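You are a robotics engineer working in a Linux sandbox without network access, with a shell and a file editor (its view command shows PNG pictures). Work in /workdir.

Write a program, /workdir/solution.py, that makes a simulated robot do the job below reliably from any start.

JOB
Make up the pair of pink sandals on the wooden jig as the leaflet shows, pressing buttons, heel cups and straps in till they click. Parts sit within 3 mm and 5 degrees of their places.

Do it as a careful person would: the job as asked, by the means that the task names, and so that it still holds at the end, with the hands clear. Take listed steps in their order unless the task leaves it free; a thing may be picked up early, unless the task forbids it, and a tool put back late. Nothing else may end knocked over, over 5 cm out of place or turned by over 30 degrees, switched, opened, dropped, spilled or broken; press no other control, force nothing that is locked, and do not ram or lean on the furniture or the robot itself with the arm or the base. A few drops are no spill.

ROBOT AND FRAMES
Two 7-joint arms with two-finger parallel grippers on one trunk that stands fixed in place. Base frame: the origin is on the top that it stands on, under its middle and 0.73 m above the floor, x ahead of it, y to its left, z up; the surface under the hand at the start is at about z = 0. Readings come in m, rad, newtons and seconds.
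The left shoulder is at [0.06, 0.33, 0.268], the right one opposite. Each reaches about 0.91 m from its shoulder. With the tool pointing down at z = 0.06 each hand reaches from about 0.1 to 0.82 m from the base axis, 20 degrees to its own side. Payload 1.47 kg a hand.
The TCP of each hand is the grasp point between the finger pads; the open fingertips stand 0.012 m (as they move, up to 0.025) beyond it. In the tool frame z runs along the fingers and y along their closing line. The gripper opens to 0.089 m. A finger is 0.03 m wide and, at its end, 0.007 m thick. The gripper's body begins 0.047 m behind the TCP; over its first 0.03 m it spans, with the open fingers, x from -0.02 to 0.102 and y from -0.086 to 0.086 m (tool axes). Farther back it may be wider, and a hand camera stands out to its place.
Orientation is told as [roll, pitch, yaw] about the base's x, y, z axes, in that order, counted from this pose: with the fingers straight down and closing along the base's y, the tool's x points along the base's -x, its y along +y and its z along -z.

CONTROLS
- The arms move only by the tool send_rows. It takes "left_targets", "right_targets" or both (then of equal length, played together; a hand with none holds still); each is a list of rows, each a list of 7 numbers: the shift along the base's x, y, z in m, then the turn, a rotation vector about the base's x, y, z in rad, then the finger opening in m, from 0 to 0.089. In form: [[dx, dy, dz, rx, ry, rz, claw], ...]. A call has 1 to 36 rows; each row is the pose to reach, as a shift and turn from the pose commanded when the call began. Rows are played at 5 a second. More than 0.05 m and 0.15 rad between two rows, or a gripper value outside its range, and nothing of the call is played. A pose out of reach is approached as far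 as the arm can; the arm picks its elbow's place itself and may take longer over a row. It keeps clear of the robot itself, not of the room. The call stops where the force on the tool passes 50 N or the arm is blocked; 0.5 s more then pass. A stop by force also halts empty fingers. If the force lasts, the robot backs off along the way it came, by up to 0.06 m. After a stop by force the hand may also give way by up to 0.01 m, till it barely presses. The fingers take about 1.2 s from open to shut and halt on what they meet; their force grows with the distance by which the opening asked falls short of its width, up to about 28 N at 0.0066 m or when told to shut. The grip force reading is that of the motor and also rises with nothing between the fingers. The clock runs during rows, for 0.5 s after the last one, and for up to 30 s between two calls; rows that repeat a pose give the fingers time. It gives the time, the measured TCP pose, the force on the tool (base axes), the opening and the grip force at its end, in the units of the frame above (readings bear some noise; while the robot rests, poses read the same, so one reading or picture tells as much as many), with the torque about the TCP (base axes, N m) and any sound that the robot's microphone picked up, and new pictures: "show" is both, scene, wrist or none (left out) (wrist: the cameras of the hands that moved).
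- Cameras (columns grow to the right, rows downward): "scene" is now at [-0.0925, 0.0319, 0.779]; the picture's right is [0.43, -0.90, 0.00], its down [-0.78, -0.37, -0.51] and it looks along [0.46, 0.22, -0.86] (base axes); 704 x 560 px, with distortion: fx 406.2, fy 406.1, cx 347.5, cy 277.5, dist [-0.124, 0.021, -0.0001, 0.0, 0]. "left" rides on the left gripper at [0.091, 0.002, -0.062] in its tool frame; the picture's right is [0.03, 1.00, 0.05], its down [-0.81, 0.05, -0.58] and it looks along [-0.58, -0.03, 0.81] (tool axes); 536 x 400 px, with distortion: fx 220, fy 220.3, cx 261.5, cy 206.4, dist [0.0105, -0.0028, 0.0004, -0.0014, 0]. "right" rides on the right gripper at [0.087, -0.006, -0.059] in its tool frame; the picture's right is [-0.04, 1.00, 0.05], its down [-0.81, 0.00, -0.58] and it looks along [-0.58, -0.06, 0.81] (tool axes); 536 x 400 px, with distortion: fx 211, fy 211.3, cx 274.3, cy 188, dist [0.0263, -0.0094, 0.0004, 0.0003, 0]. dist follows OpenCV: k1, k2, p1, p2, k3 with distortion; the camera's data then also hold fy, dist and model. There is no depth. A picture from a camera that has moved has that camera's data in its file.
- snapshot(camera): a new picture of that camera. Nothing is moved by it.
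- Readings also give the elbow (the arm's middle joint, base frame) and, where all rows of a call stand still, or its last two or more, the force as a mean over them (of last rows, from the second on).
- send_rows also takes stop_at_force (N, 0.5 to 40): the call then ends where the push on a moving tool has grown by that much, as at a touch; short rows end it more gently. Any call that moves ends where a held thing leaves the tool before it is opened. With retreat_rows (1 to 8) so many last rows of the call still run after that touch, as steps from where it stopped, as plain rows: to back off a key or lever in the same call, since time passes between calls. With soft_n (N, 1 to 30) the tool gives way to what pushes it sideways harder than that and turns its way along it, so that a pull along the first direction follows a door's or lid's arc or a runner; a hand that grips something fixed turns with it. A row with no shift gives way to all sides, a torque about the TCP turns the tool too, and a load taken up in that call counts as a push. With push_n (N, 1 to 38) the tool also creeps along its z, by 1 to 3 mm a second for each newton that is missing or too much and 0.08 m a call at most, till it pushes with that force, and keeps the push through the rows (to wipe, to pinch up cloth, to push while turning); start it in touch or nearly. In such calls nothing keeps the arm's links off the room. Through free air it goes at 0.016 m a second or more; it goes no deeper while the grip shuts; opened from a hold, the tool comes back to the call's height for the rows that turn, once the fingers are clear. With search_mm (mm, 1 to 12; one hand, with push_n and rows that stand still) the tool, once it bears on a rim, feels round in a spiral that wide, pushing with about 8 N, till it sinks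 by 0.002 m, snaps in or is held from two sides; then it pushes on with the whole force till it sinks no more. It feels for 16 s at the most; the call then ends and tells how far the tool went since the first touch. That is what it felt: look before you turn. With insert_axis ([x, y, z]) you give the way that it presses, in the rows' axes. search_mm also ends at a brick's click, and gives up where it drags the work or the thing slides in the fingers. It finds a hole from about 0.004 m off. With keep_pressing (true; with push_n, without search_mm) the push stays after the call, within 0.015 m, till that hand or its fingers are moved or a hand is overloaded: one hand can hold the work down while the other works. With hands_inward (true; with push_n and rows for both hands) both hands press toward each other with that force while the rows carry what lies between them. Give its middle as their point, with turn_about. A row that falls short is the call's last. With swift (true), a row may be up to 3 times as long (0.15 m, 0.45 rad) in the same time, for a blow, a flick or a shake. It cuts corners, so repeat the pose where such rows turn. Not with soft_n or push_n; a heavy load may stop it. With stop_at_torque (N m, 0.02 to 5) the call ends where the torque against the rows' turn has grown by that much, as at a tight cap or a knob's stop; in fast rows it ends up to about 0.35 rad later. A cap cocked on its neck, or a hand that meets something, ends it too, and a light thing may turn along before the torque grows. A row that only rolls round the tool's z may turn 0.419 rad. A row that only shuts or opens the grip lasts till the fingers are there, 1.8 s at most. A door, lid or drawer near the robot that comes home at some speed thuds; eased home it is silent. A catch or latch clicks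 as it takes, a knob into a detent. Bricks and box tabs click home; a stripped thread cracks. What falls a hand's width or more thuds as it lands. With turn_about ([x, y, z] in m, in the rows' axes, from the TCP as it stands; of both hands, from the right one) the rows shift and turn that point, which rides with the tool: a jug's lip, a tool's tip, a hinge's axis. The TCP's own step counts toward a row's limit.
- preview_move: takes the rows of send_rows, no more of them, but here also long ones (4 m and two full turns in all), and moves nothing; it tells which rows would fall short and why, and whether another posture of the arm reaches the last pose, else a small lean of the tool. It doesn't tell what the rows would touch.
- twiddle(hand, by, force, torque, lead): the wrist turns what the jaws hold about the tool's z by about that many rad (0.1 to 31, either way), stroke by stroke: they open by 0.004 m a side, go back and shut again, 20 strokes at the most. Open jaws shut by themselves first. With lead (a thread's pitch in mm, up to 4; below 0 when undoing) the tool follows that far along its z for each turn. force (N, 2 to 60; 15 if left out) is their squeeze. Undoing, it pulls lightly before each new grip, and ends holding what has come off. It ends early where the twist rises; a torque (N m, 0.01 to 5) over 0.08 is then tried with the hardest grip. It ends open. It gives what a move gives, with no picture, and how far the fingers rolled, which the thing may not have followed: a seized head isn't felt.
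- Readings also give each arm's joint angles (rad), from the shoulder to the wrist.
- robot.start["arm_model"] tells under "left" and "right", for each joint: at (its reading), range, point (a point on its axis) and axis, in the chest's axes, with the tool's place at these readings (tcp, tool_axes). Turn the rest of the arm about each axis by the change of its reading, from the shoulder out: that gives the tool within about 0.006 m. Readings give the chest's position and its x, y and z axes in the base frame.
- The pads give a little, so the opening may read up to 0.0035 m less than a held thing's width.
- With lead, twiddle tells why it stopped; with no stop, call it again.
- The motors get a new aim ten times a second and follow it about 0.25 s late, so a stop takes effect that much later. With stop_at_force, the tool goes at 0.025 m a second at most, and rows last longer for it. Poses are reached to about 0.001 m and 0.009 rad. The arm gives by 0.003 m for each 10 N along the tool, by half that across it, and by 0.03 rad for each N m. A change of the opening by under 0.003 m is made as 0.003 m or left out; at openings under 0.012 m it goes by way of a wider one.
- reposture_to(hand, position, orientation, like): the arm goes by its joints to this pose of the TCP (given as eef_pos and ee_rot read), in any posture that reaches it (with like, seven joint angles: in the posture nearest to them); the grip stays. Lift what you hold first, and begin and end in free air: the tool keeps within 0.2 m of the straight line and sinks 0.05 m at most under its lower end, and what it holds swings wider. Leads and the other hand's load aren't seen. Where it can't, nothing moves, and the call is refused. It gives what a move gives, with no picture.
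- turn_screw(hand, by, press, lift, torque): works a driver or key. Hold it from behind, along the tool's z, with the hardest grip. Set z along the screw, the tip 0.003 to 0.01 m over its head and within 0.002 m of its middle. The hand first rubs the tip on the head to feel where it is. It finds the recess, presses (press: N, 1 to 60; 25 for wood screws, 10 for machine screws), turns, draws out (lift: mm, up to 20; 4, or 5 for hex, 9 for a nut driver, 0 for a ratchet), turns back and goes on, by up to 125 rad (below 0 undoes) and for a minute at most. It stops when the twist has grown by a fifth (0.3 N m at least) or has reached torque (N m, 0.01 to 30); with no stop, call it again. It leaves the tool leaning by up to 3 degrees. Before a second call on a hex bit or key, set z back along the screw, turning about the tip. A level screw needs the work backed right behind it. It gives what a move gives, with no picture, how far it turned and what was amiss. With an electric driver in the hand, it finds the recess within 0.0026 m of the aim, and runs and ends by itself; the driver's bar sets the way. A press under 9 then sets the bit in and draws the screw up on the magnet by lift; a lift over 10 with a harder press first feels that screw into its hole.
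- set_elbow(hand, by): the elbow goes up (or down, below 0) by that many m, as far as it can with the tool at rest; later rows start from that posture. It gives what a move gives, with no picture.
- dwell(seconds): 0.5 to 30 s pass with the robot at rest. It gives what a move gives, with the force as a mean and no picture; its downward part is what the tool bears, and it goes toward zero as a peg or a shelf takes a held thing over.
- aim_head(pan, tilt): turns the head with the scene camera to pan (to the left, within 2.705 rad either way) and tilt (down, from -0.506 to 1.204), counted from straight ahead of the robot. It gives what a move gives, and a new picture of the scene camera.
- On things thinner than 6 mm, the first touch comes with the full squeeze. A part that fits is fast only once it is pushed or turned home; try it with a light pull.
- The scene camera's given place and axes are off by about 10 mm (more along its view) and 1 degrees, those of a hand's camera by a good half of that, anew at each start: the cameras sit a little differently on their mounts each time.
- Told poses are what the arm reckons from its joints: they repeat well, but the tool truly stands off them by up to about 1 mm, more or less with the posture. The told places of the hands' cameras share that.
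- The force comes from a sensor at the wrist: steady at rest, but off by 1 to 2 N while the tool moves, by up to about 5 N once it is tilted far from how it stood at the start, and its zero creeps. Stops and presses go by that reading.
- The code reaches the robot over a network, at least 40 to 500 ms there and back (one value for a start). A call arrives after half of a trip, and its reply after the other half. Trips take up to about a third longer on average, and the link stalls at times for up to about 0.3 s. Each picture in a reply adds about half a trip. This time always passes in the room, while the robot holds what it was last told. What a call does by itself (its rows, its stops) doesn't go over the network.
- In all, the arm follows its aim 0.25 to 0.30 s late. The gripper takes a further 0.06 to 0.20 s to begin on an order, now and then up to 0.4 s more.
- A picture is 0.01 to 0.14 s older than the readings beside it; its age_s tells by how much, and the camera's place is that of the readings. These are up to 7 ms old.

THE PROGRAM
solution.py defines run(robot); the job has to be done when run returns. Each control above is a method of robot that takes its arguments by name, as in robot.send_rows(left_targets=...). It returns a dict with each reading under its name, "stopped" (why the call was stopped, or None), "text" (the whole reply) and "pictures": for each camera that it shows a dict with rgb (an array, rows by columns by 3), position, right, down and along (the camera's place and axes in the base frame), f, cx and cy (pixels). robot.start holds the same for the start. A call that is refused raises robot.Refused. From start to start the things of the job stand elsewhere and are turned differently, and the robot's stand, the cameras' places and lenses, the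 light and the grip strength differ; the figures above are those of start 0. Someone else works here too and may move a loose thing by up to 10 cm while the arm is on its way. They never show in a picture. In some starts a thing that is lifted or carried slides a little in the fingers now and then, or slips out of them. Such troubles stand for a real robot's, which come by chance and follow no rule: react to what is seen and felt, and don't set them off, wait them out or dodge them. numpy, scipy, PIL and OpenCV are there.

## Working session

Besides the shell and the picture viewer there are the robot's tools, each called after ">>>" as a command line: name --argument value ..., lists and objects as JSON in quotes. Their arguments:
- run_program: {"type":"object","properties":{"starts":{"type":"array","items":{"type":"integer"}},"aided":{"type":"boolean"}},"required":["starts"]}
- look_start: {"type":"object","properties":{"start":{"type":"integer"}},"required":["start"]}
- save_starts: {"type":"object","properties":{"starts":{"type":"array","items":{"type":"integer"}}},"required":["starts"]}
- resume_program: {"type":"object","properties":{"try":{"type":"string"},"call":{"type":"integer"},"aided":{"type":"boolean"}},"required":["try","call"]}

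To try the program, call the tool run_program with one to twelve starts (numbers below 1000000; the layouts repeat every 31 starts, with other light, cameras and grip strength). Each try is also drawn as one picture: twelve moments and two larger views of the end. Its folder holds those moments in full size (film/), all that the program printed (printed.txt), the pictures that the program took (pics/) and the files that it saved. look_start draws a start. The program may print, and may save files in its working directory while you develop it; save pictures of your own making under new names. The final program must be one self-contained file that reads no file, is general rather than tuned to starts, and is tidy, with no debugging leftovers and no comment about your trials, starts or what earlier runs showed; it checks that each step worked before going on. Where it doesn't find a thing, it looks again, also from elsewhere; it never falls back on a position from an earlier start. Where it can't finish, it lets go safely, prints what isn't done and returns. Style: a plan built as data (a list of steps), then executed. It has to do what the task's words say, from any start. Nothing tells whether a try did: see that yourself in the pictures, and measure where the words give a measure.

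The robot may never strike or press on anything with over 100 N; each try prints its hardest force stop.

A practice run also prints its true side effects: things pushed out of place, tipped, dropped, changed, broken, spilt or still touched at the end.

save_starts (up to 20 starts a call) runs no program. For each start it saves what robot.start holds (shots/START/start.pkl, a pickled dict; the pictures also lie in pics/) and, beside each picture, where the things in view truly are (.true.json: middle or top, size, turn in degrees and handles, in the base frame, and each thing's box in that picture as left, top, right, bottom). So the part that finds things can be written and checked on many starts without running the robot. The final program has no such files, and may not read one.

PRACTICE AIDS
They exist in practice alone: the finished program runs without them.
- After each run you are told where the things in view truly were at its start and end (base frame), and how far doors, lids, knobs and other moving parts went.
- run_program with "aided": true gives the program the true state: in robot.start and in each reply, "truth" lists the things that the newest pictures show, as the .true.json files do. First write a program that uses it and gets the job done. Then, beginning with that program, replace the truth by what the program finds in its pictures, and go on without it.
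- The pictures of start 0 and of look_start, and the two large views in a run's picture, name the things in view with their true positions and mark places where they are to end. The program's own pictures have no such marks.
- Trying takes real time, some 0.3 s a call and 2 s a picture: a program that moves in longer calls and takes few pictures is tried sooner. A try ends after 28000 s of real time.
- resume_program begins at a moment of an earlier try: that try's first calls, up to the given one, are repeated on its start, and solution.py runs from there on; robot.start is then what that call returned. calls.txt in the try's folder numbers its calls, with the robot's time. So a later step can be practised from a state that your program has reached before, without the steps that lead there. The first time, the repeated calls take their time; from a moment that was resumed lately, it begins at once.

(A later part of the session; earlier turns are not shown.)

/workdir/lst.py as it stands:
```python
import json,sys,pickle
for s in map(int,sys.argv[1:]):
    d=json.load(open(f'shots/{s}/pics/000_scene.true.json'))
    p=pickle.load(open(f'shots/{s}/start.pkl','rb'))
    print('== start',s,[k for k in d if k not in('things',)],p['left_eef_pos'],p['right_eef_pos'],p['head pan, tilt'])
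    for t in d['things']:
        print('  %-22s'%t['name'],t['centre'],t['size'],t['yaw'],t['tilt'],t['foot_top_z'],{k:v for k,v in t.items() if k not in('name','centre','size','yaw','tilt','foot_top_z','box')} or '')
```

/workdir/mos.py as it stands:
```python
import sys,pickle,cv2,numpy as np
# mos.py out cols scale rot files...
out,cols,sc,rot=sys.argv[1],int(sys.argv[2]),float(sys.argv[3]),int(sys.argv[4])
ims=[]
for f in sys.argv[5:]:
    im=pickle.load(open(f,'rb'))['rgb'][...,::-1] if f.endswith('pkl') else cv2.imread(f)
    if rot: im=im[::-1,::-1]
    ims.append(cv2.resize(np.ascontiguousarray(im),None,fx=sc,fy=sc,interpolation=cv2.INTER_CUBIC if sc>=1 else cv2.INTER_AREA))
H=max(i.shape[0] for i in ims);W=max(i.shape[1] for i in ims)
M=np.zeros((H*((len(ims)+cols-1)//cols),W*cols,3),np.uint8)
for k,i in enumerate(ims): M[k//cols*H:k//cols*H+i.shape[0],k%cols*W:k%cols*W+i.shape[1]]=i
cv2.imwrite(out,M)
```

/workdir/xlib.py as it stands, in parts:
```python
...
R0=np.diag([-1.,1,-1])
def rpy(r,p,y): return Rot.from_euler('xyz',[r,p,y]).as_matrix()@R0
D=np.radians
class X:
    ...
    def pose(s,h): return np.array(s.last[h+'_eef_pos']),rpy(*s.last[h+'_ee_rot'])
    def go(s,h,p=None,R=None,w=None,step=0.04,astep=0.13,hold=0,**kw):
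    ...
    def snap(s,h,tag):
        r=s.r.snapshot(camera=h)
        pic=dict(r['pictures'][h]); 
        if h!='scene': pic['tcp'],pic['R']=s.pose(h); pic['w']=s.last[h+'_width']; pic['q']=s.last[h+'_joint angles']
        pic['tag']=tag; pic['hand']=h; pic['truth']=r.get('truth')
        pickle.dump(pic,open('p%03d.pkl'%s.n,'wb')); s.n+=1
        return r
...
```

View /workdir/v/a.jpg

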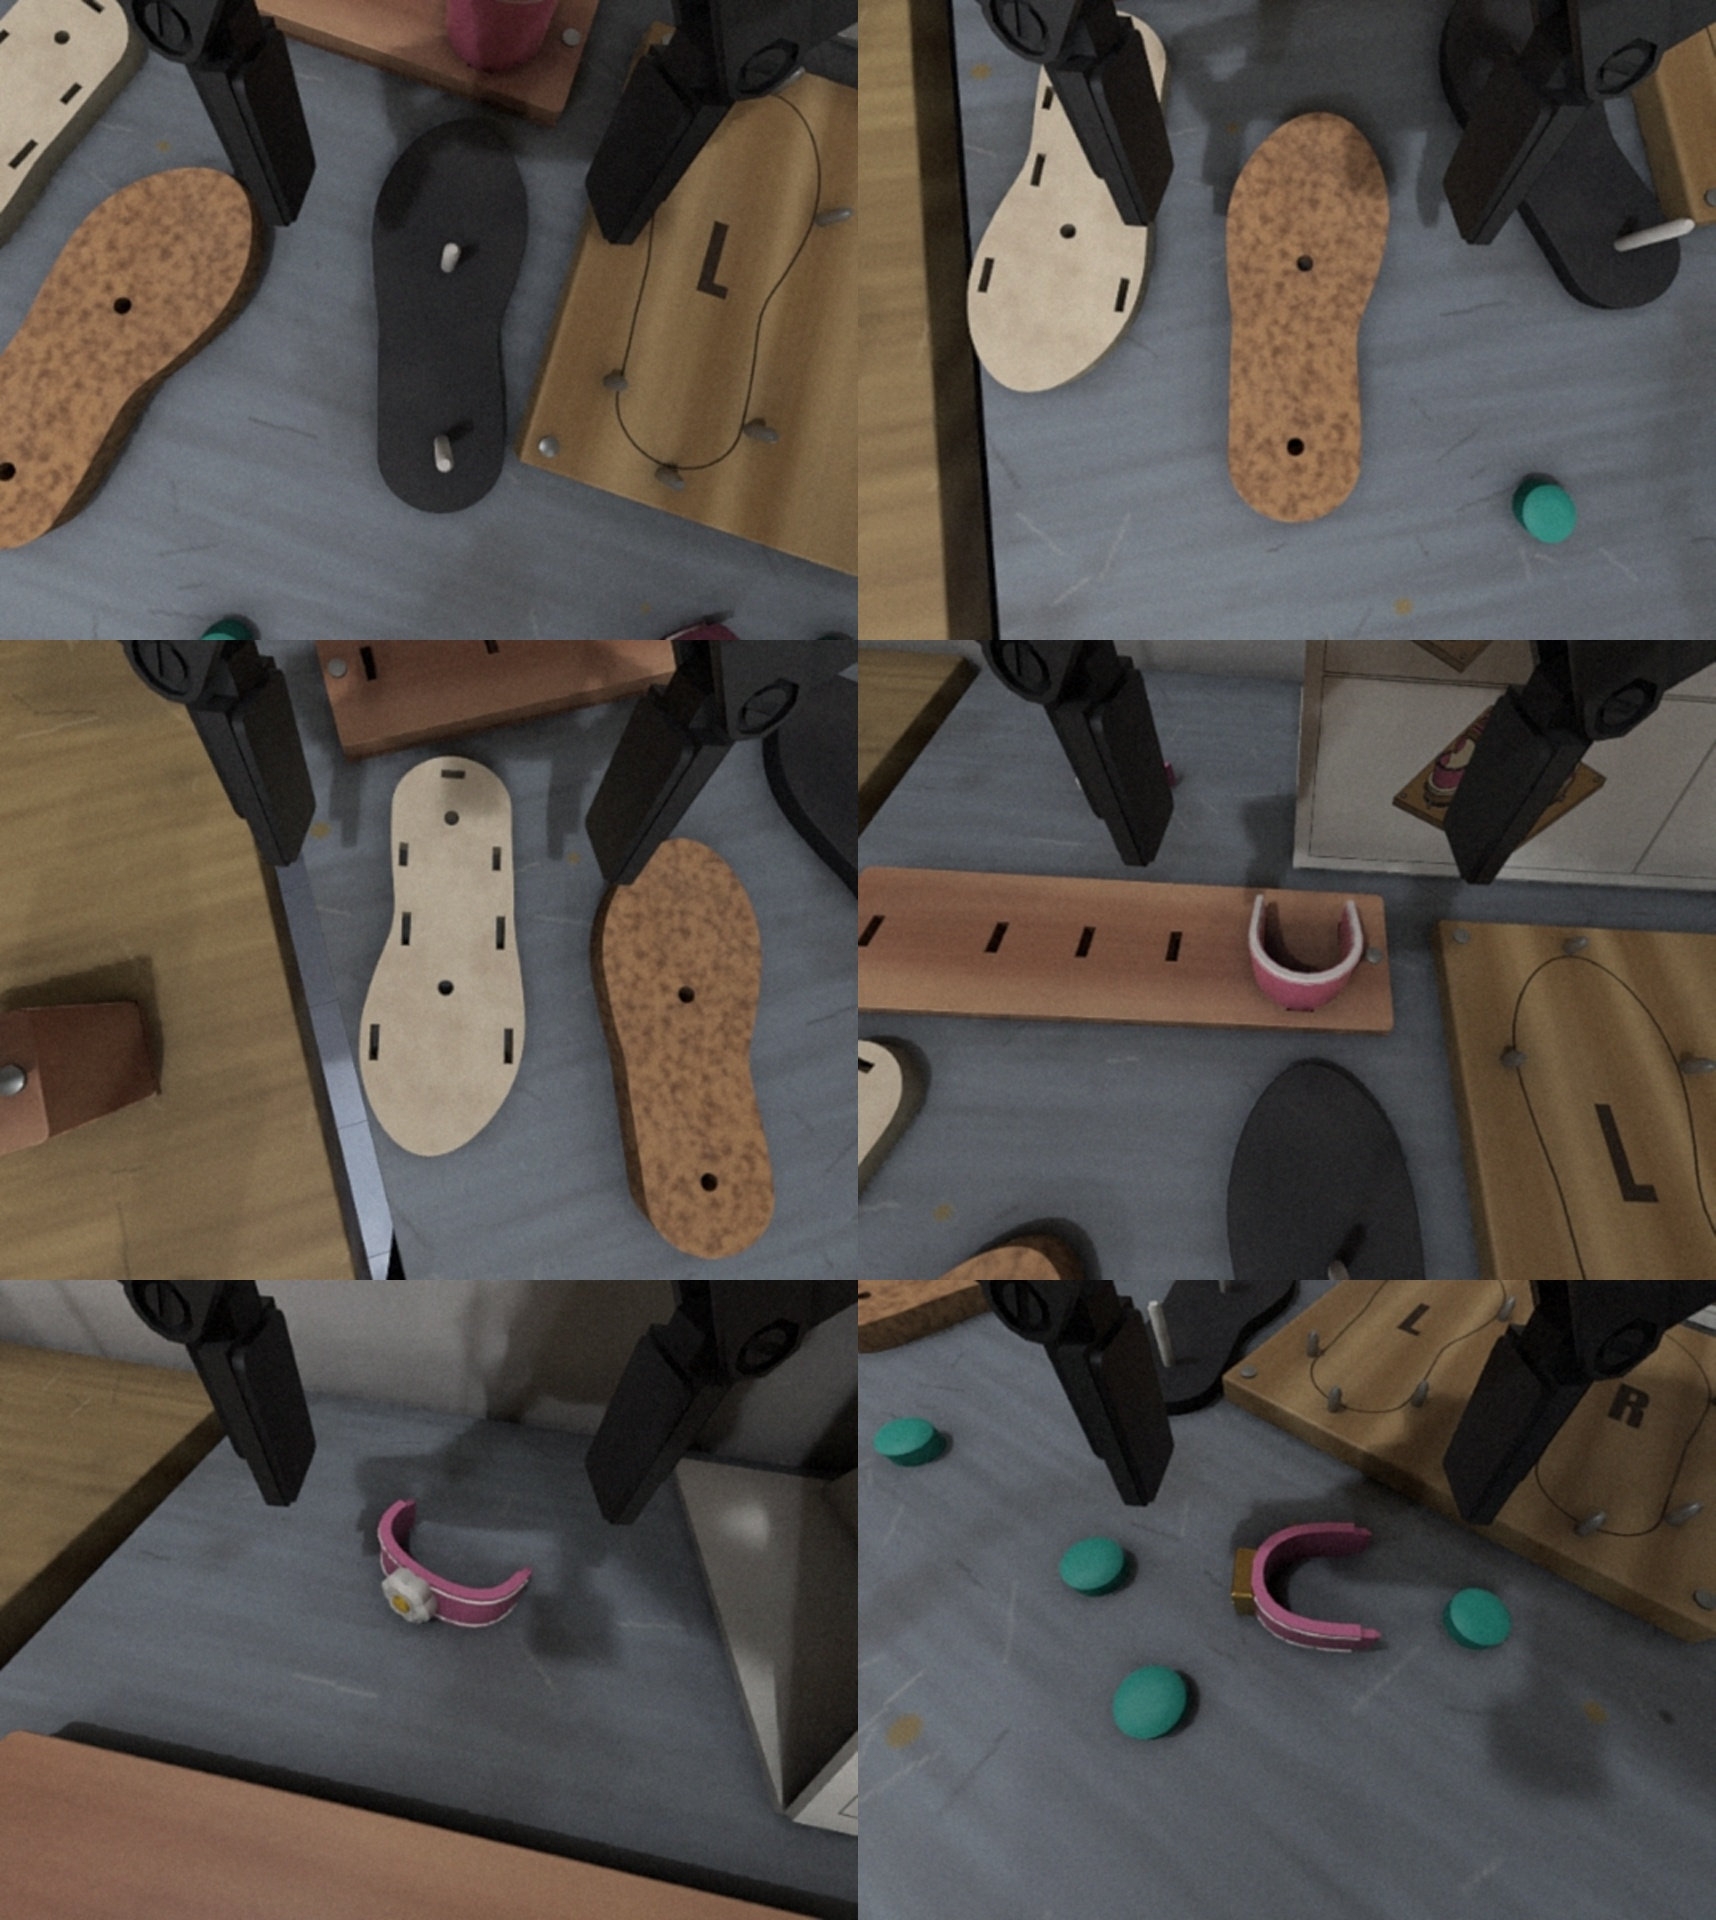

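```bash
cd /workdir; python3 - <<'E'
import json
import numpy as np
for s in range(31):
    d=json.load(open(f'shots/{s}/pics/000_scene.true.json'))['things']
    L=[t for t in d if 'outsole' in t['name']][0]
    o=f"{s:2d} L{L['size'][0]*1000:.0f} n{len(d)} "
    for t in d:
        if 'pink' in t['name']:
            k={'heel':'H','buckle':'B','flower':'F'}[t['name'].split()[1]]
            o+=f"{k}({t['centre'][0]:.2f},{t['centre'][1]:.2f} y{t['yaw']:.0f} t{t['tilt']} z{(t['foot_top_z'][0]-L['foot_top_z'][0])*1000:.0f}) "
        elif t['tilt']!=0 or abs(t['foot_top_z'][0]-L['foot_top_z'][0])>.0015: o+=f"<<{t['name']} {t['tilt']} {t['foot_top_z']}>> "
    print(o)
E
```

```text
 0 L178 n16 H(0.56,0.54 y-10 t0 z4) B(0.28,0.42 y22 t90 z0) F(0.71,0.64 y-37 t88 z-1) H(0.15,0.28 y123 t0 z0) B(0.57,0.07 y164 t90 z0) F(0.58,-0.03 y38 t88 z-1) 
 1 L184 n16 H(0.56,0.50 y-9 t0 z5) B(0.65,0.61 y14 t0 z0) F(0.60,0.68 y-9 t0 z5) H(0.26,0.29 y168 t0 z0) B(0.64,0.03 y33 t90 z0) F(0.62,-0.08 y141 t88 z-1) 
 2 L169 n16 H(0.52,0.27 y-9 t0 z5) B(0.63,0.33 y-122 t90 z0) F(0.55,0.43 y-9 t0 z5) H(0.46,-0.12 y-9 t0 z5) B(0.57,-0.29 y104 t90 z0) F(0.49,-0.32 y163 t88 z-1) 
 3 L175 n16 H(0.44,0.61 y4 t0 z5) B(0.52,0.82 y21 t90 z0) F(0.56,0.72 y-144 t88 z-1) H(0.58,0.14 y-16 t0 z0) B(0.18,0.14 y-90 t90 z0) F(0.64,0.05 y138 t88 z-1) 
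 4 L174 n16 H(0.42,0.34 y9 t0 z4) B(0.47,0.51 y-12 t90 z0) F(0.40,0.52 y9 t0 z4) H(0.60,-0.09 y117 t0 z0) B(0.18,-0.05 y-151 t90 z0) F(0.61,-0.22 y171 t88 z-2) 
 5 L168 n16 H(0.72,0.27 y72 t0 z0) B(0.62,0.21 y-174 t90 z0) F(0.55,0.31 y-13 t0 z5) H(0.46,-0.37 y-49 t0 z0) B(0.53,-0.44 y-174 t90 z0) F(0.29,-0.29 y-161 t88 z-1) 
 6 L175 n16 H(0.51,0.56 y-6 t0 z4) B(0.20,0.57 y74 t90 z0) F(0.60,0.66 y-111 t88 z-2) H(0.54,-0.03 y147 t0 z0) B(0.43,-0.07 y-2 t90 z0) F(0.53,0.09 y-97 t88 z-2) 
 7 L164 n16 H(0.50,0.61 y-4 t0 z4) B(0.51,0.69 y-4 t0 z4) F(0.57,0.72 y22 t98 z-4) H(0.56,0.09 y63 t0 z0) B(0.47,0.14 y-4 t0 z4) F(0.56,0.00 y-136 t88 z-1) 
 8 L183 n16 H(0.58,0.43 y-11 t0 z5) B(0.79,0.54 y2 t90 z0) F(0.71,0.52 y173 t88 z-1) H(0.51,0.06 y-11 t0 z5) B(0.55,-0.06 y-18 t0 z0) F(0.61,-0.15 y72 t88 z-1) 
 9 L169 n16 H(0.71,0.64 y-81 t0 z0) B(0.62,0.61 y165 t90 z0) F(0.64,0.77 y25 t88 z-1) H(0.47,0.18 y-8 t0 z5) B(0.62,0.07 y-69 t90 z0) F(0.46,0.02 y-8 t0 z5) 
10 L172 n16 H(0.56,0.48 y-10 t0 z4) B(0.58,0.56 y-10 t0 z4) F(0.68,0.63 y-137 t88 z-2) H(0.65,-0.06 y-84 t0 z0) B(0.48,0.01 y-10 t0 z4) F(0.65,-0.14 y-10 t88 z-2) 
11 L182 n16 H(0.60,0.52 y-13 t0 z5) B(0.66,0.77 y-93 t90 z0) F(0.64,0.69 y-13 t0 z5) H(0.63,0.04 y-24 t0 z0) B(0.50,0.06 y-13 t0 z5) F(0.65,-0.08 y-52 t88 z-1) 
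12 L170 n16 H(0.43,0.26 y4 t0 z4) B(0.56,0.43 y-120 t90 z0) F(0.52,0.35 y-51 t88 z-2) H(0.57,-0.18 y128 t0 z0) B(0.49,-0.38 y-144 t90 z0) F(0.66,-0.30 y82 t88 z-2) 
13 L164 n16 H(0.47,0.26 y-4 t0 z4) B(0.59,0.33 y37 t90 z0) F(0.62,0.43 y100 t88 z-2) H(0.54,-0.19 y-12 t0 z0) B(0.45,-0.21 y-4 t0 z4) F(0.52,-0.32 y173 t88 z-2) 
14 L165 n16 H(0.53,0.36 y164 t0 z0) B(0.41,0.33 y8 t0 z5) F(0.30,0.42 y-158 t88 z-1) H(0.47,-0.14 y8 t0 z5) B(0.64,-0.26 y25 t90 z0) F(0.40,-0.26 y-123 t88 z-1) 
15 L183 n16 H(0.53,0.55 y-8 t0 z5) B(0.72,0.63 y-29 t90 z0) F(0.56,0.73 y-8 t0 z5) H(0.58,0.08 y54 t0 z0) B(0.45,-0.09 y149 t90 z0) F(0.60,-0.04 y76 t88 z-2) 
16 L165 n16 H(0.55,0.48 y-8 t0 z4) B(0.64,0.54 y-60 t90 z0) F(0.66,0.66 y155 t88 z-1) H(0.49,0.09 y-8 t0 z4) B(0.48,0.01 y-8 t0 z4) F(0.53,-0.17 y68 t88 z-1) 
17 L173 n16 H(0.60,0.56 y-11 t0 z5) B(0.75,0.61 y-27 t90 z0) F(0.77,0.71 y-82 t88 z-1) H(0.66,-0.00 y-1 t0 z0) B(0.68,0.09 y152 t90 z0) F(0.14,0.20 y-124 t88 z-1) 
18 L184 n16 H(0.47,0.46 y124 t0 z0) B(0.57,0.52 y110 t90 z0) F(0.39,0.51 y7 t0 z4) H(0.63,-0.20 y68 t0 z0) B(0.38,-0.06 y-179 t90 z0) F(0.62,-0.11 y174 t88 z-2) 
19 L165 n16 H(0.50,0.22 y-3 t0 z4) B(0.64,0.29 y178 t90 z0) F(0.63,0.40 y-168 t88 z-1) H(0.55,-0.28 y-95 t0 z0) B(0.35,-0.42 y163 t90 z0) F(0.57,-0.36 y52 t88 z-1) 
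20 L168 n16 H(0.12,0.05 y-139 t0 z0) B(0.45,0.28 y2 t0 z5) F(0.56,0.31 y108 t88 z-1) H(0.46,-0.20 y2 t0 z5) B(0.57,-0.38 y25 t90 z0) F(0.30,-0.40 y-47 t88 z-1) 
21 L164 n16 H(0.48,0.34 y-2 t0 z4) B(0.59,0.33 y-162 t90 z0) F(0.66,0.43 y-97 t88 z-1) H(0.46,-0.06 y-2 t0 z4) B(0.52,-0.24 y15 t90 z0) F(0.46,-0.22 y-2 t0 z4) 
22 L176 n16 H(0.53,0.45 y-139 t0 z0) B(0.44,0.33 y3 t0 z5) F(0.57,0.34 y39 t88 z-1) H(0.58,-0.24 y-61 t0 z0) B(0.44,-0.09 y-63 t0 z0) F(0.47,-0.39 y-88 t88 z-1) 
23 L176 n16 H(0.46,0.20 y6 t0 z4) B(0.55,0.38 y1 t90 z0) F(0.58,0.31 y147 t88 z-2) H(0.64,-0.36 y-152 t0 z0) B(0.62,-0.23 y-21 t90 z0) F(0.52,-0.36 y6 t0 z4) 
24 L177 n16 H(0.42,0.25 y6 t0 z4) B(0.49,0.49 y-176 t90 z0) F(0.55,0.35 y-22 t88 z-2) H(0.55,-0.26 y-79 t0 z0) B(0.66,-0.29 y-180 t90 z0) F(0.37,-0.10 y-31 t88 z-2) 
25 L162 n16 H(0.10,0.17 y8 t0 z0) B(0.61,0.22 y156 t90 z0) F(0.59,0.34 y180 t88 z-1) H(0.58,-0.31 y-42 t0 z0) B(0.43,-0.29 y-8 t0 z4) F(0.57,-0.46 y-47 t88 z-1) 
26 L180 n16 H(0.06,0.51 y19 t0 z0) B(0.49,0.82 y-32 t90 z0) F(0.38,0.85 y6 t0 z5) H(0.43,0.30 y6 t0 z5) B(0.44,0.21 y6 t0 z5) F(0.57,0.21 y-48 t88 z-1) 
27 L179 n16 H(0.58,0.42 y-13 t0 z5) B(0.61,0.50 y-13 t0 z5) F(0.74,0.48 y164 t88 z-1) H(0.54,-0.11 y164 t0 z0) B(0.48,-0.04 y-13 t0 z5) F(0.46,-0.13 y-13 t0 z5) 
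28 L182 n16 H(0.72,0.54 y-15 t0 z0) B(0.71,0.64 y158 t90 z0) F(0.61,0.65 y-9 t0 z4) H(0.63,0.01 y132 t0 z0) B(0.33,0.33 y78 t90 z0) F(0.11,0.17 y66 t88 z-2) 
29 L166 n16 H(0.47,0.25 y-5 t0 z5) B(0.48,0.33 y-5 t0 z5) F(0.56,0.39 y-164 t88 z-1) H(0.43,-0.14 y-5 t0 z5) B(0.11,-0.17 y95 t90 z0) F(0.35,-0.36 y-9 t88 z-1) 
30 L184 n16 H(0.50,0.43 y-122 t0 z0) B(0.62,0.68 y136 t90 z0) F(0.77,0.54 y-100 t88 z-1) H(0.49,0.06 y-14 t0 z5) B(0.28,0.14 y127 t90 z0) F(0.53,-0.14 y-87 t88 z-1) 
```

View /workdir/runs/004_start0/film.png

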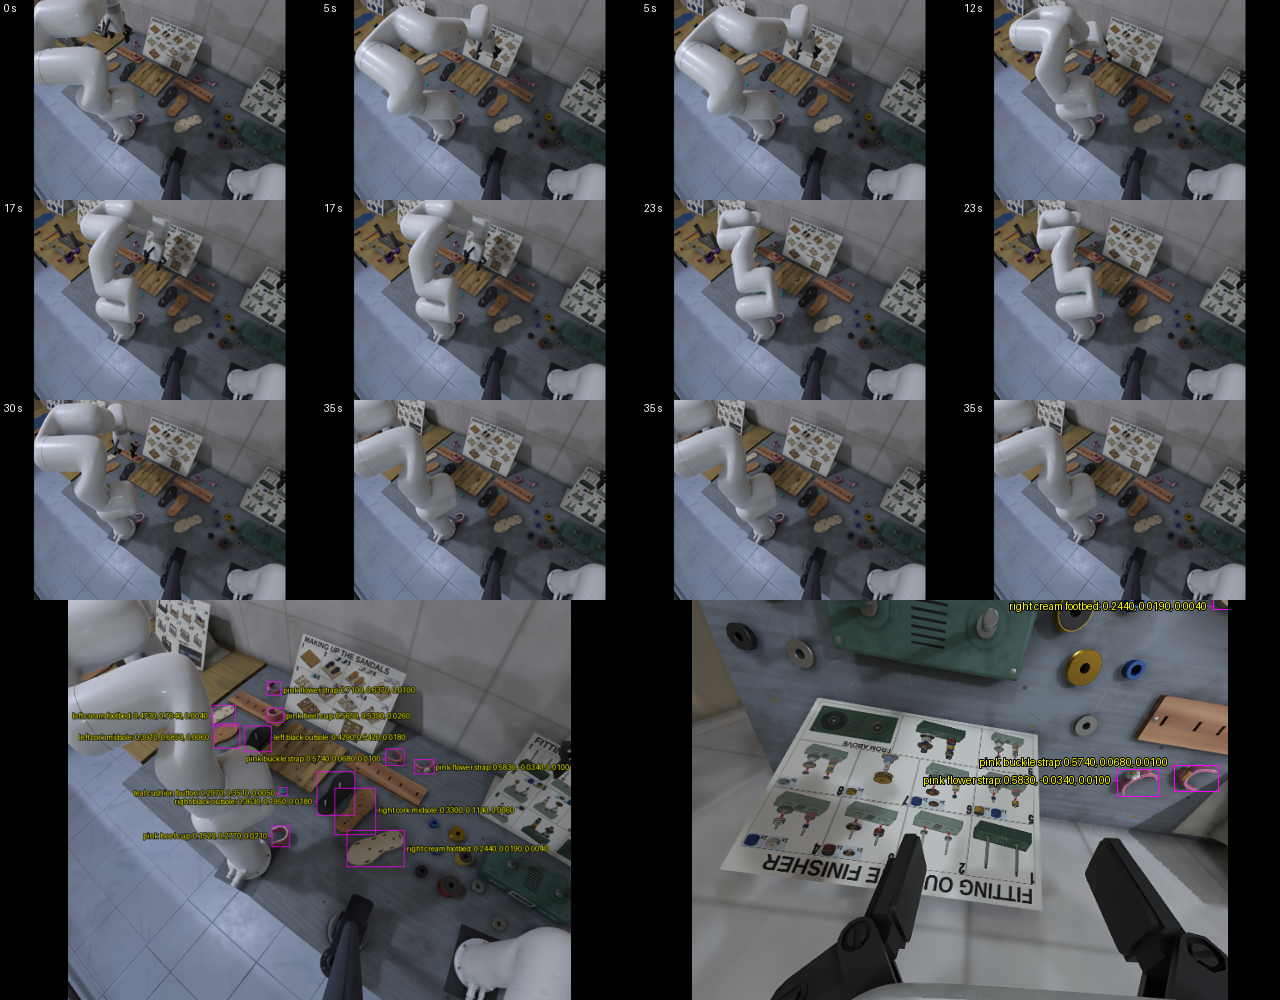

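```bash
cd /workdir; python3 - <<'E'
import cv2,numpy as np,pickle
ref=pickle.load(open('shots/3/start.pkl','rb'))['pictures']['scene']
def und(p):
    K=np.array([[p['f'],0,p['cx']],[0,p['fy'],p['cy']],[0,0,1]]);K2=K.copy();K2[:2]*=2
    m=cv2.initUndistortRectifyMap(K,p['dist'],None,K2,(p['rgb'].shape[1]*2,p['rgb'].shape[0]*2),cv2.CV_32FC1)
    return cv2.remap(p['rgb'][...,::-1],*m,cv2.INTER_CUBIC)
r=und(ref)
src=np.float32([[335,64],[506,108],[459,246],[310,181]])*2
W,H=330,260
H0=cv2.getPerspectiveTransform(src,np.float32([[0,0],[W,0],[W,H],[0,H]]))
T=cv2.warpPerspective(r,H0,(W,H))
sift=cv2.SIFT_create(contrastThreshold=.02);k0,d0=sift.detectAndCompute(T,None)
M=np.zeros((150*7,W*5,3),np.uint8)
for s in range(31):
    im=und(pickle.load(open(f'shots/{s}/start.pkl','rb'))['pictures']['scene'])
    k,d=sift.detectAndCompute(im,None)
    m=[a for a,b in cv2.BFMatcher().knnMatch(d0,d,k=2) if a.distance<.8*b.distance]
    Hh,inl=cv2.findHomography(np.float32([k[a.trainIdx].pt for a in m]),np.float32([k0[a.queryIdx].pt for a in m]),cv2.RANSAC,2)
    o=cv2.warpPerspective(im,Hh,(W,H))[35:185].astype(float); o=o/np.percentile(o,85,axis=(0,1))*220
    M[s//5*150:s//5*150+150,s%5*W:s%5*W+W]=o.clip(0,255)
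cv2.imwrite('v/a.jpg',M)
E
```

```text
(no output)
```

View /workdir/v/a.jpg

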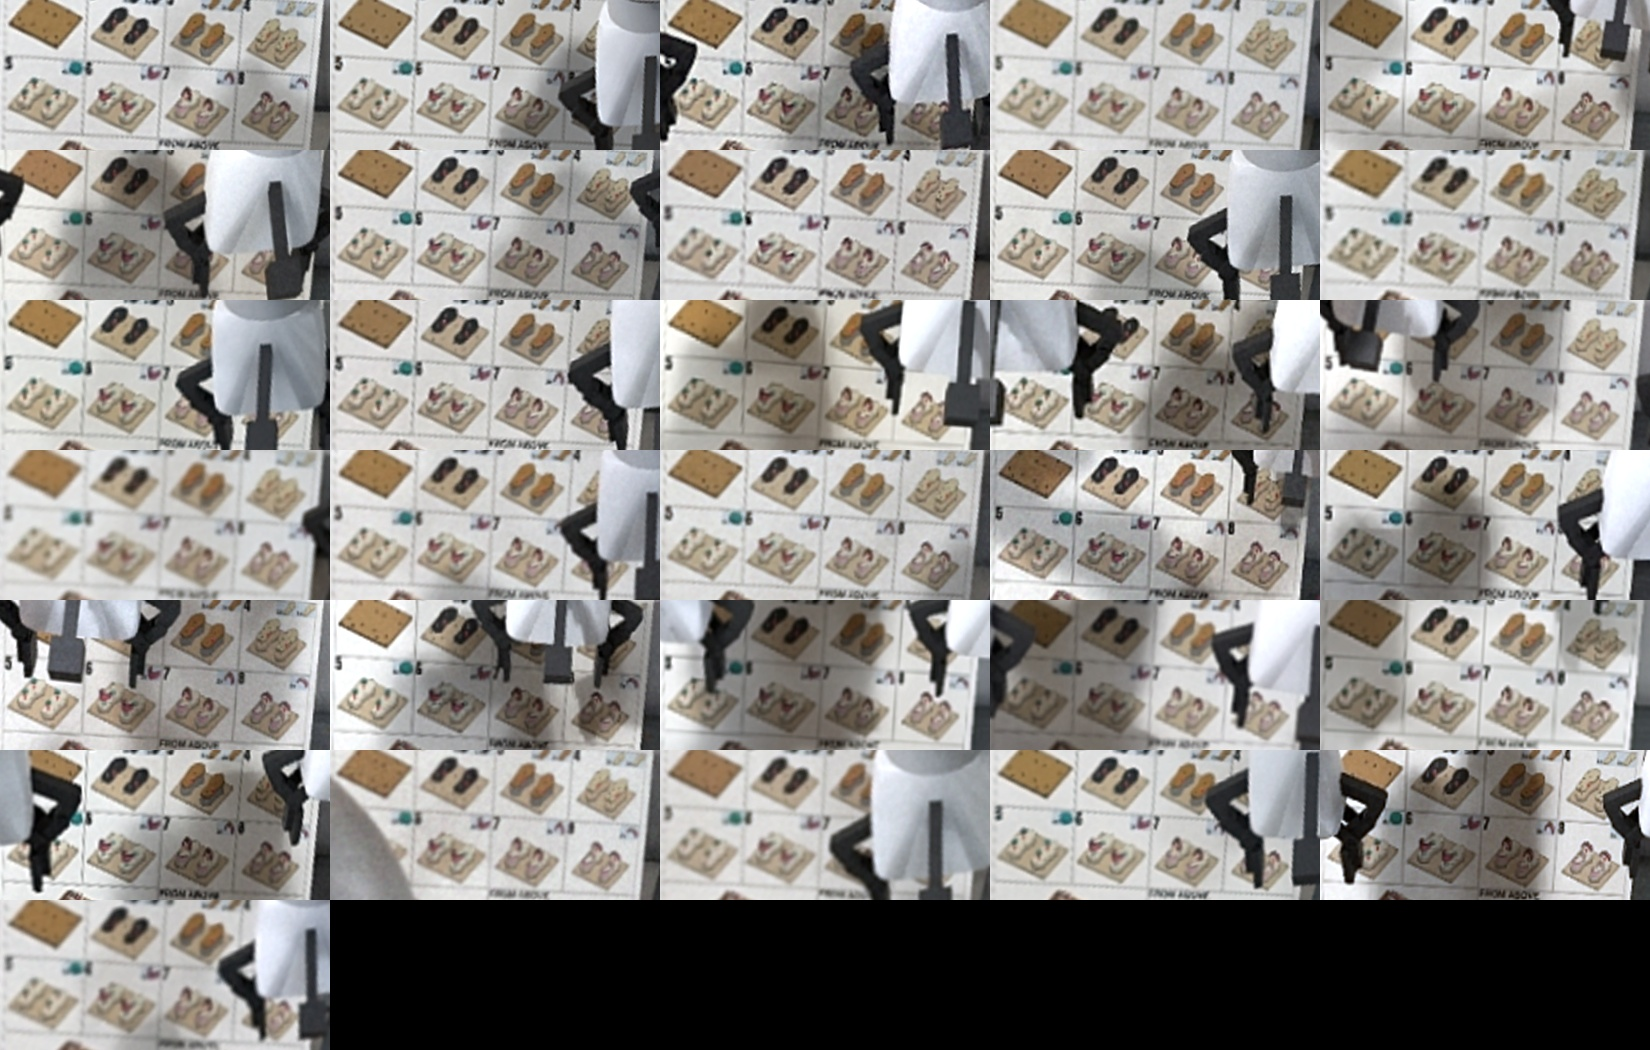

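```bash
cd /workdir
python3 mos.py v/a.jpg 6 0.6 1 $(for s in $(seq 0 29); do echo shots/$s/pics/000_left.png; done)
python3 - <<'E'
import pickle,numpy as np,cv2
from xlib import *
for s in range(31):
    d=pickle.load(open(f'shots/{s}/start.pkl','rb'));o=f'{s:2d}'
    for h in('left','right'):
        p=d['pictures'][h];R=rpy(*d[h+'_ee_rot']);c=R.T@(p['position']-d[h+'_eef_pos']);a=R.T@p['along']
        g=cv2.cvtColor(p['rgb'],cv2.COLOR_RGB2GRAY).astype(np.float32)
        gm=lambda g:np.hypot(cv2.Sobel(g,-1,1,0),cv2.Sobel(g,-1,0,1))
        sh=np.percentile(gm(g),99.5)/np.percentile(gm(cv2.GaussianBlur(g,(0,0),1.5)),99.5)
        o+=f" | {np.round(c*1000)} {np.round(a,2)} f{p['f']:.0f} m{g.mean():.0f} sh{sh:.2f} n{np.median(abs(g-cv2.GaussianBlur(g,(0,0),2))):.1f}"
    print(o)
E
```

```text
 0 | [ 91.   2. -62.] [-0.58 -0.03  0.81] f220 m86 sh2.00 n2.3 | [ 87.  -6. -59.] [-0.58 -0.06  0.81] f211 m95 sh2.14 n1.4
 1 | [ 87.  -4. -57.] [-0.5  -0.05  0.87] f205 m85 sh2.05 n1.4 | [ 88.   5. -59.] [-0.47  0.02  0.88] f246 m96 sh1.59 n1.4
 2 | [ 85.   4. -57.] [-0.58 -0.06  0.82] f187 m99 sh2.18 n1.6 | [ 94.  -1. -60.] [-0.45 -0.04  0.89] f180 m94 sh2.17 n1.7
 3 | [ 89.   3. -60.] [-0.56  0.04  0.83] f214 m131 sh2.10 n2.7 | [ 92.  -2. -62.] [-0.54 -0.03  0.84] f212 m134 sh2.10 n2.7
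 4 | [ 88.   2. -58.] [-0.49 -0.04  0.87] f212 m99 sh1.70 n1.3 | [ 87.  -4. -62.] [-0.51 -0.05  0.86] f219 m94 sh2.13 n1.8
 5 | [ 92.  -6. -60.] [-0.49 -0.02  0.87] f224 m123 sh2.03 n1.8 | [ 88.   5. -57.] [-0.51  0.02  0.86] f207 m99 sh2.36 n2.2
 6 | [ 93.   6. -62.] [-0.58 -0.04  0.81] f228 m101 sh2.12 n1.8 | [ 91.  -2. -58.] [-0.44  0.05  0.9 ] f196 m109 sh1.97 n1.7
 7 | [ 88.   2. -60.] [-0.53 -0.02  0.85] f230 m112 sh2.04 n2.2 | [ 91.  -3. -63.] [-0.48  0.07  0.88] f197 m102 sh1.56 n1.3
 8 | [ 92.  -6. -60.] [-0.46 -0.01  0.89] f225 m110 sh2.18 n2.0 | [ 88.   0. -58.] [-0.55 -0.04  0.83] f203 m127 sh1.78 n1.6
 9 | [ 90.   2. -58.] [-0.53 -0.    0.85] f180 m129 sh1.83 n1.6 | [ 94.   5. -62.] [-0.58  0.05  0.82] f220 m129 sh2.00 n2.2
10 | [ 90.   1. -60.] [-0.51 -0.03  0.86] f201 m134 sh1.75 n1.8 | [ 85.  -5. -59.] [-0.53  0.04  0.85] f210 m111 sh1.82 n1.7
11 | [ 92.  -5. -63.] [-0.58  0.06  0.81] f222 m100 sh1.71 n1.5 | [ 94.  -1. -59.] [-0.51  0.01  0.86] f215 m114 sh2.31 n2.3
12 | [ 85.   5. -59.] [-0.54  0.03  0.84] f234 m120 sh2.16 n1.8 | [ 85.  -3. -59.] [-0.45 -0.06  0.89] f213 m107 sh2.56 n2.1
13 | [ 89.  -1. -60.] [-0.52 -0.02  0.85] f226 m118 sh2.24 n2.1 | [ 88.   4. -57.] [-0.45 -0.03  0.89] f189 m106 sh2.31 n1.9
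14 | [ 90.  -3. -61.] [-0.56 -0.01  0.83] f190 m135 sh2.12 n2.4 | [ 85.   2. -60.] [-0.48  0.    0.88] f199 m139 sh1.80 n2.0
15 | [ 90.  -5. -57.] [-0.52 -0.    0.85] f190 m108 sh2.07 n1.9 | [ 92.  -1. -57.] [-0.51  0.04  0.86] f188 m113 sh1.81 n1.7
16 | [ 94.  -1. -62.] [-0.51  0.06  0.86] f180 m99 sh1.87 n1.6 | [ 91.  -3. -57.] [-0.48  0.06  0.87] f214 m94 sh1.97 n1.8
17 | [ 95.  -5. -62.] [-0.46 -0.    0.89] f210 m111 sh2.19 n1.9 | [ 88.   3. -58.] [-0.57 -0.06  0.82] f229 m110 sh2.19 n2.7
18 | [ 87.  -3. -60.] [-0.52 -0.05  0.86] f199 m99 sh2.14 n1.9 | [ 93.  -1. -62.] [-0.54  0.02  0.84] f170 m101 sh1.92 n2.4
19 | [ 91.  -2. -58.] [-0.45 -0.01  0.89] f209 m113 sh1.96 n2.3 | [ 85.   2. -58.] [-0.5   0.03  0.86] f196 m109 sh2.04 n1.6
20 | [ 89.  -5. -57.] [-0.49  0.02  0.87] f200 m137 sh1.87 n2.2 | [ 93.   2. -60.] [-0.44 -0.05  0.9 ] f199 m109 sh1.93 n2.5
21 | [ 88.  -1. -59.] [-0.5   0.04  0.86] f199 m126 sh2.23 n2.1 | [ 92.   5. -60.] [-0.53 -0.04  0.85] f182 m149 sh2.15 n1.9
22 | [ 90.  -6. -60.] [-0.54 -0.    0.84] f178 m107 sh1.64 n1.8 | [ 87.  -4. -61.] [-0.55  0.07  0.83] f218 m109 sh1.97 n2.1
23 | [ 92.  -1. -62.] [-0.58 -0.07  0.81] f182 m128 sh1.67 n2.1 | [ 94.   2. -62.] [-0.5   0.02  0.87] f197 m125 sh1.81 n1.9
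24 | [ 92.  -5. -57.] [-0.57  0.04  0.82] f200 m122 sh1.83 n1.9 | [ 91.  -0. -59.] [-0.48 -0.03  0.88] f204 m115 sh2.33 n2.5
25 | [ 91.  -5. -60.] [-0.48  0.    0.88] f200 m101 sh2.52 n2.3 | [ 86.   1. -60.] [-0.45 -0.01  0.89] f234 m105 sh1.90 n1.4
26 | [ 85.   6. -57.] [-0.57 -0.06  0.82] f210 m94 sh2.06 n2.4 | [ 92.   1. -57.] [-0.44  0.01  0.9 ] f202 m99 sh1.98 n1.7
27 | [ 95.   3. -62.] [-0.49 -0.01  0.87] f197 m103 sh2.01 n1.7 | [ 90.  -5. -58.] [-0.5   0.01  0.86] f198 m114 sh1.80 n2.4
28 | [ 88.  -5. -62.] [-0.57 -0.02  0.82] f217 m152 sh2.15 n2.4 | [ 86.   4. -57.] [-0.57 -0.04  0.82] f224 m127 sh1.58 n1.6
29 | [ 87.   3. -57.] [-0.57 -0.03  0.82] f213 m136 sh2.18 n2.2 | [ 87.   5. -56.] [-0.51  0.05  0.86] f223 m109 sh1.80 n1.3
30 | [ 87.  -3. -58.] [-0.58  0.03  0.81] f229 m111 sh1.91 n2.6 | [ 85.   2. -58.] [-0.49 -0.04  0.87] f231 m100 sh1.84 n1.3
```

View /workdir/v/a.jpg

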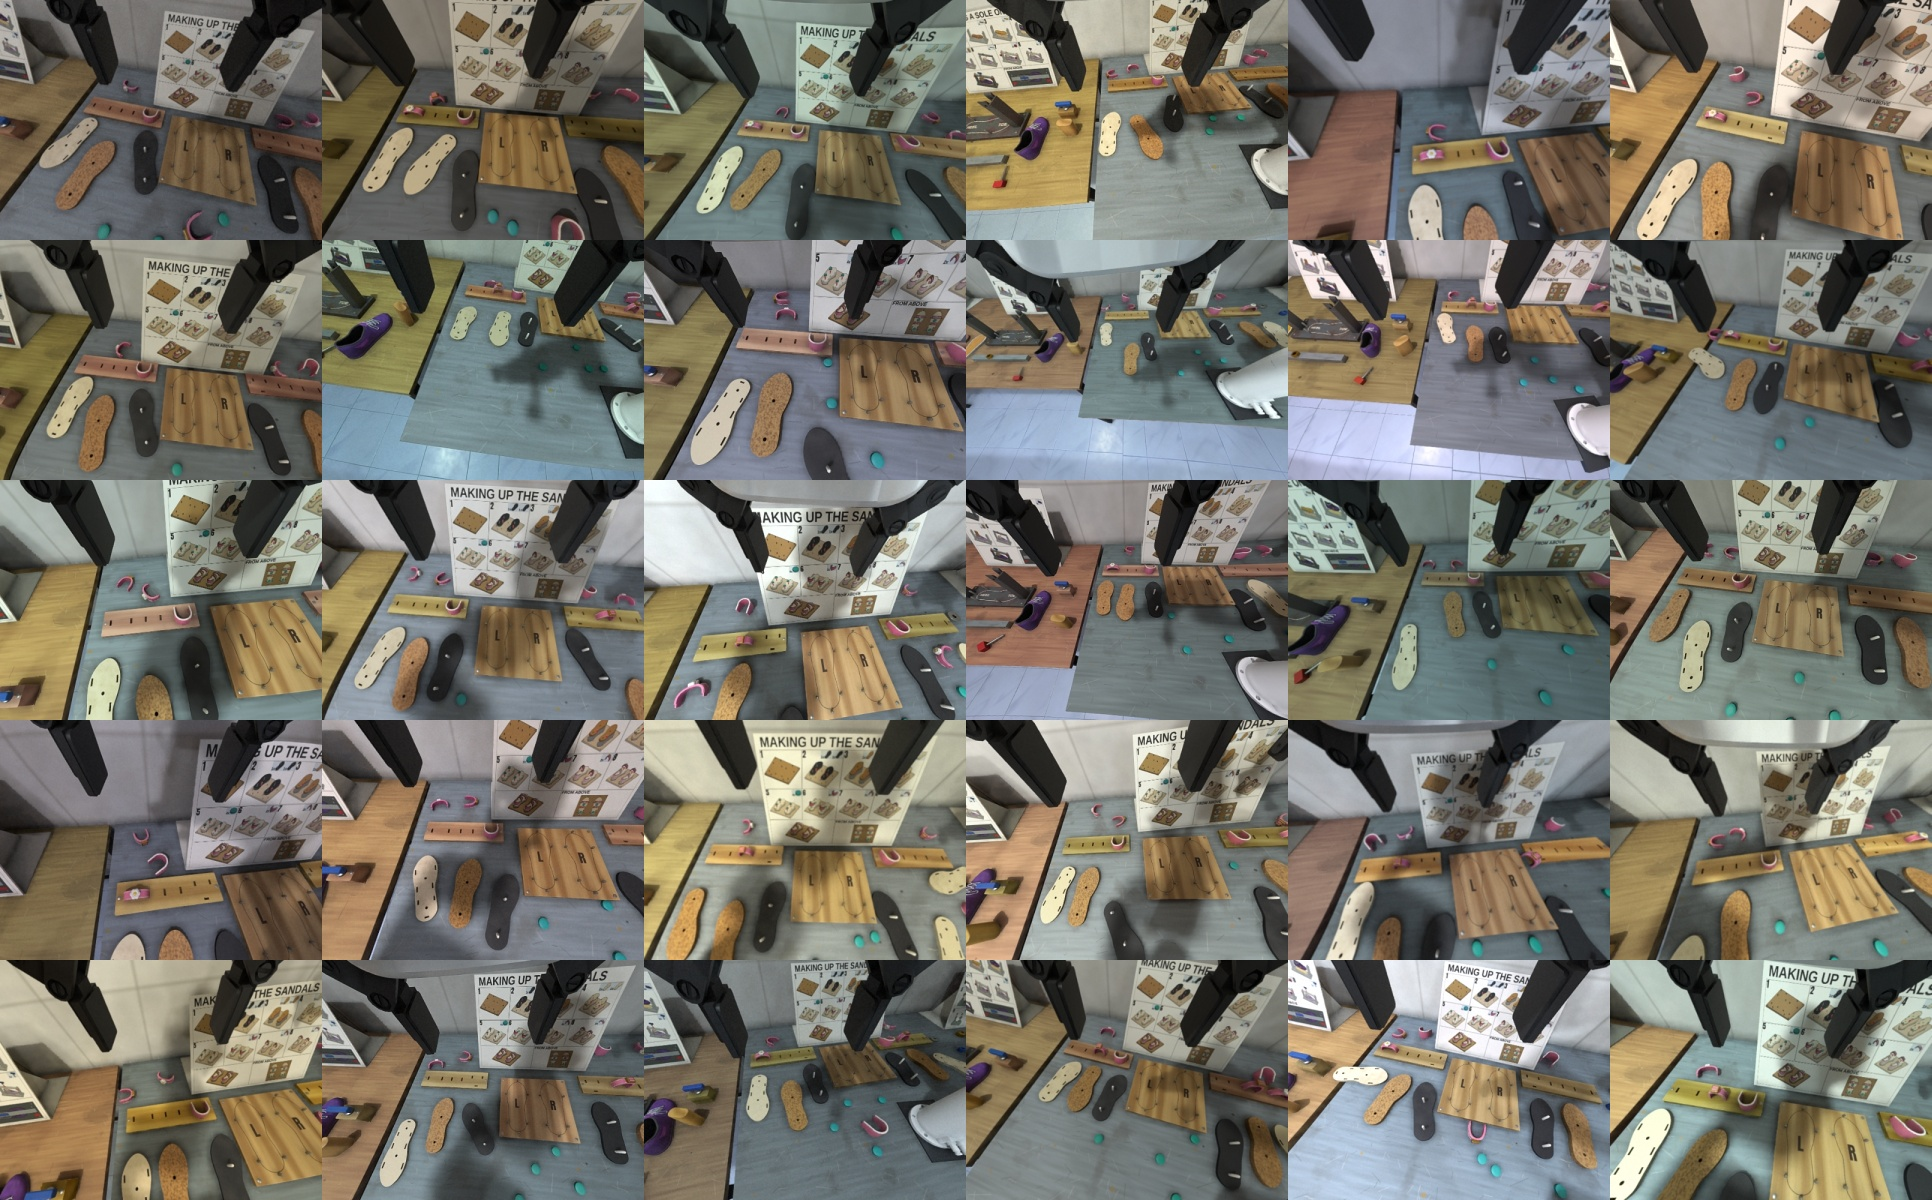

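```bash
cd /workdir; cat >> xlib.py <<'E'
import cv2
def rot(v): return cv2.Rodrigues(np.asarray(v,float))[0]
def rvec(R): return Rot.from_matrix(R).as_rotvec()
class Kin:
    def __init__(s,start,h):
        m=start['arm_model'][h]; c=np.array(start['chest position']); A=np.array(start['chest axes']).T
        s.at=np.array(m['at']); s.lim=np.array(m['range']); s.P=np.array(m['point'])@A.T+c; s.A=np.array(m['axis'])@A.T
        s.A/=np.linalg.norm(s.A,axis=1)[:,None]
        s.p=A@m['tcp']+c; s.R=A@np.array(m['tool_axes']).T
    def fk(s,q):
        R=np.eye(3);t=np.zeros(3);P=[];A=[]
        for i in range(7):
            P.append(R@s.P[i]+t);A.append(R@s.A[i])
            R=R@rot(s.A[i]*(q[i]-s.at[i])); t=P[-1]-R@s.P[i]
        return R@s.p+t,R@s.R,np.array(P),np.array(A)
    def solve(s,p,R,q,n=60):
        q=np.array(q,float); lo,hi=s.lim[:,0]+.08,s.lim[:,1]-.08; q=q.clip(lo,hi)
        for k in range(n):
            a,Ra,P,A=s.fk(q); e=np.r_[p-a,.2*rvec(R@Ra.T)]
            J=np.r_[np.cross(A,a-P).T,.2*A.T]
            z=np.zeros(7); z[2]=-.3*q[2]*(k<n-10)
            for _ in range(2):
                d=z+J.T@np.linalg.solve(J@J.T+1e-4*np.eye(6),e-J@z)
                b=((q<=lo)&(d<0))|((q>=hi)&(d>0))
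                if not b.any(): break
                J[:,b]=0; z[b]=0
            q=(q+d*min(1,.4/max(abs(d).max(),1e-9))).clip(lo,hi)
        return q,np.linalg.norm(e)
    def ik(s,p,R):
        w=p-R[:,2]*.25-s.P[0]; az=np.arctan2(w[1],w[0]); best=None
        for j7 in(-2.5,0,2.5):
            q,e=s.solve(p,R,[az*s.A[0][2],0,0,1.9,0,1.2,j7])
            c=e*1000+abs(q[2])+.3*abs(q[4])
            if best is None or c<best[0]: best=c,q,e
        return best[1:]
def campose(start,h,target,dist,yaw,lean):
    """camera looks at target from dist; its axis leans from vertical by lean toward yaw"""
    pic=start['pictures'][h];Rt=rpy(*start[h+'_ee_rot']);c=Rt.T@(pic['position']-start[h+'_eef_pos']);a=Rt.T@pic['along']
    R=rot([0,0,yaw])@rpy(0,np.arctan2(-a[0],a[2])-lean,0)
    return np.array(target)-R@(a*dist+c),R
def repo(x,h,p,R):
    k=Kin(x.r.start,h); q,e=k.ik(np.array(p),R)
    if e>.002: print('no ik',p,e); return False
    t0=x.last['t']
    try: x.last=x.r.reposture_to(hand=h,position=list(map(float,p)),orientation=list(map(float,Rot.from_matrix(R@R0).as_euler('xyz'))),like=list(map(float,q)))
    except x.r.Refused as ex: print('refused',np.round(p,3),np.round(q,2),ex); return False
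    a,Ra=x.pose(h); print('repo',x.n,np.round(p,3),'dt %.1f'%(x.last['t']-t0),np.round((a-p)*1000,1),np.round(rvec(Ra@R.T),3),'dq',np.round(np.array(x.last[h+'_joint angles'])-q,2),x.last['stopped'])
    return True
def visit(x,h,p,R,tag,zs=0.15):
    a,_=x.pose(h)
    if Kin(x.r.start,h).ik(p,R)[1]>.002: print('unreach',tag); return
    if a[2]<zs-.005: x.go(h,[a[0],a[1],zs])
    if not repo(x,h,[p[0],p[1],max(p[2],zs)],R): return
    if p[2]<zs: x.go(h,p,R,hold=1,step=.03)
    x.snap(h,tag)
E
cat xlib.py > solution.py; cat >> solution.py <<'E'
def run(robot):
    x=X(robot); h='left'; S=robot.start; T=S['truth']; t=time.time()
    repo(x,'right',[0.25,-0.55,0.35],rpy(0,0,D(-20)))
    o=[np.array(k['centre']) for k in T if 'outsole' in k['name']]; j=(o[0]+o[1])/2+[.03,0,0]
    for yaw,lean,d in [(-20,20,.3),(-60,15,.28),(-120,0,.3),(180,-10,.28),(120,0,.3),(60,15,.28),(20,0,.22),(0,30,.22),(0,0,.16)]:
        visit(x,h,*campose(S,h,j,d,D(yaw),D(lean)),'jig',.1)
    for k in T:
        c=np.array(k['centre'])
        if 'pink' in k['name'] and .2<c[0]<.35 and c[1]>0:
            for i in range(6):
                for lean,d in([(0,.075),(38,.1)] if i%3==0 else [(38,.1)]):
                    p,R=campose(S,h,c,d,D(k['yaw']+i*60),D(lean)); p[2]=max(p[2],k['foot_top_z'][1]+.025,0.05)
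                    visit(x,h,p,R,k['name'],.11)
        if ('sole' in k['name'] or 'footbed' in k['name']) and c[1]>.35:
            for dy,lean,d in[(90,0,.11),(-90,30,.14),(180,0,.15)]:
                p,R=campose(S,h,c,d,D((k['yaw']+90)%180-90+dy),D(lean))
                visit(x,h,p,R,k['name'],.11)
    print('time',time.time()-t)
E
```

```text
(no output)
```

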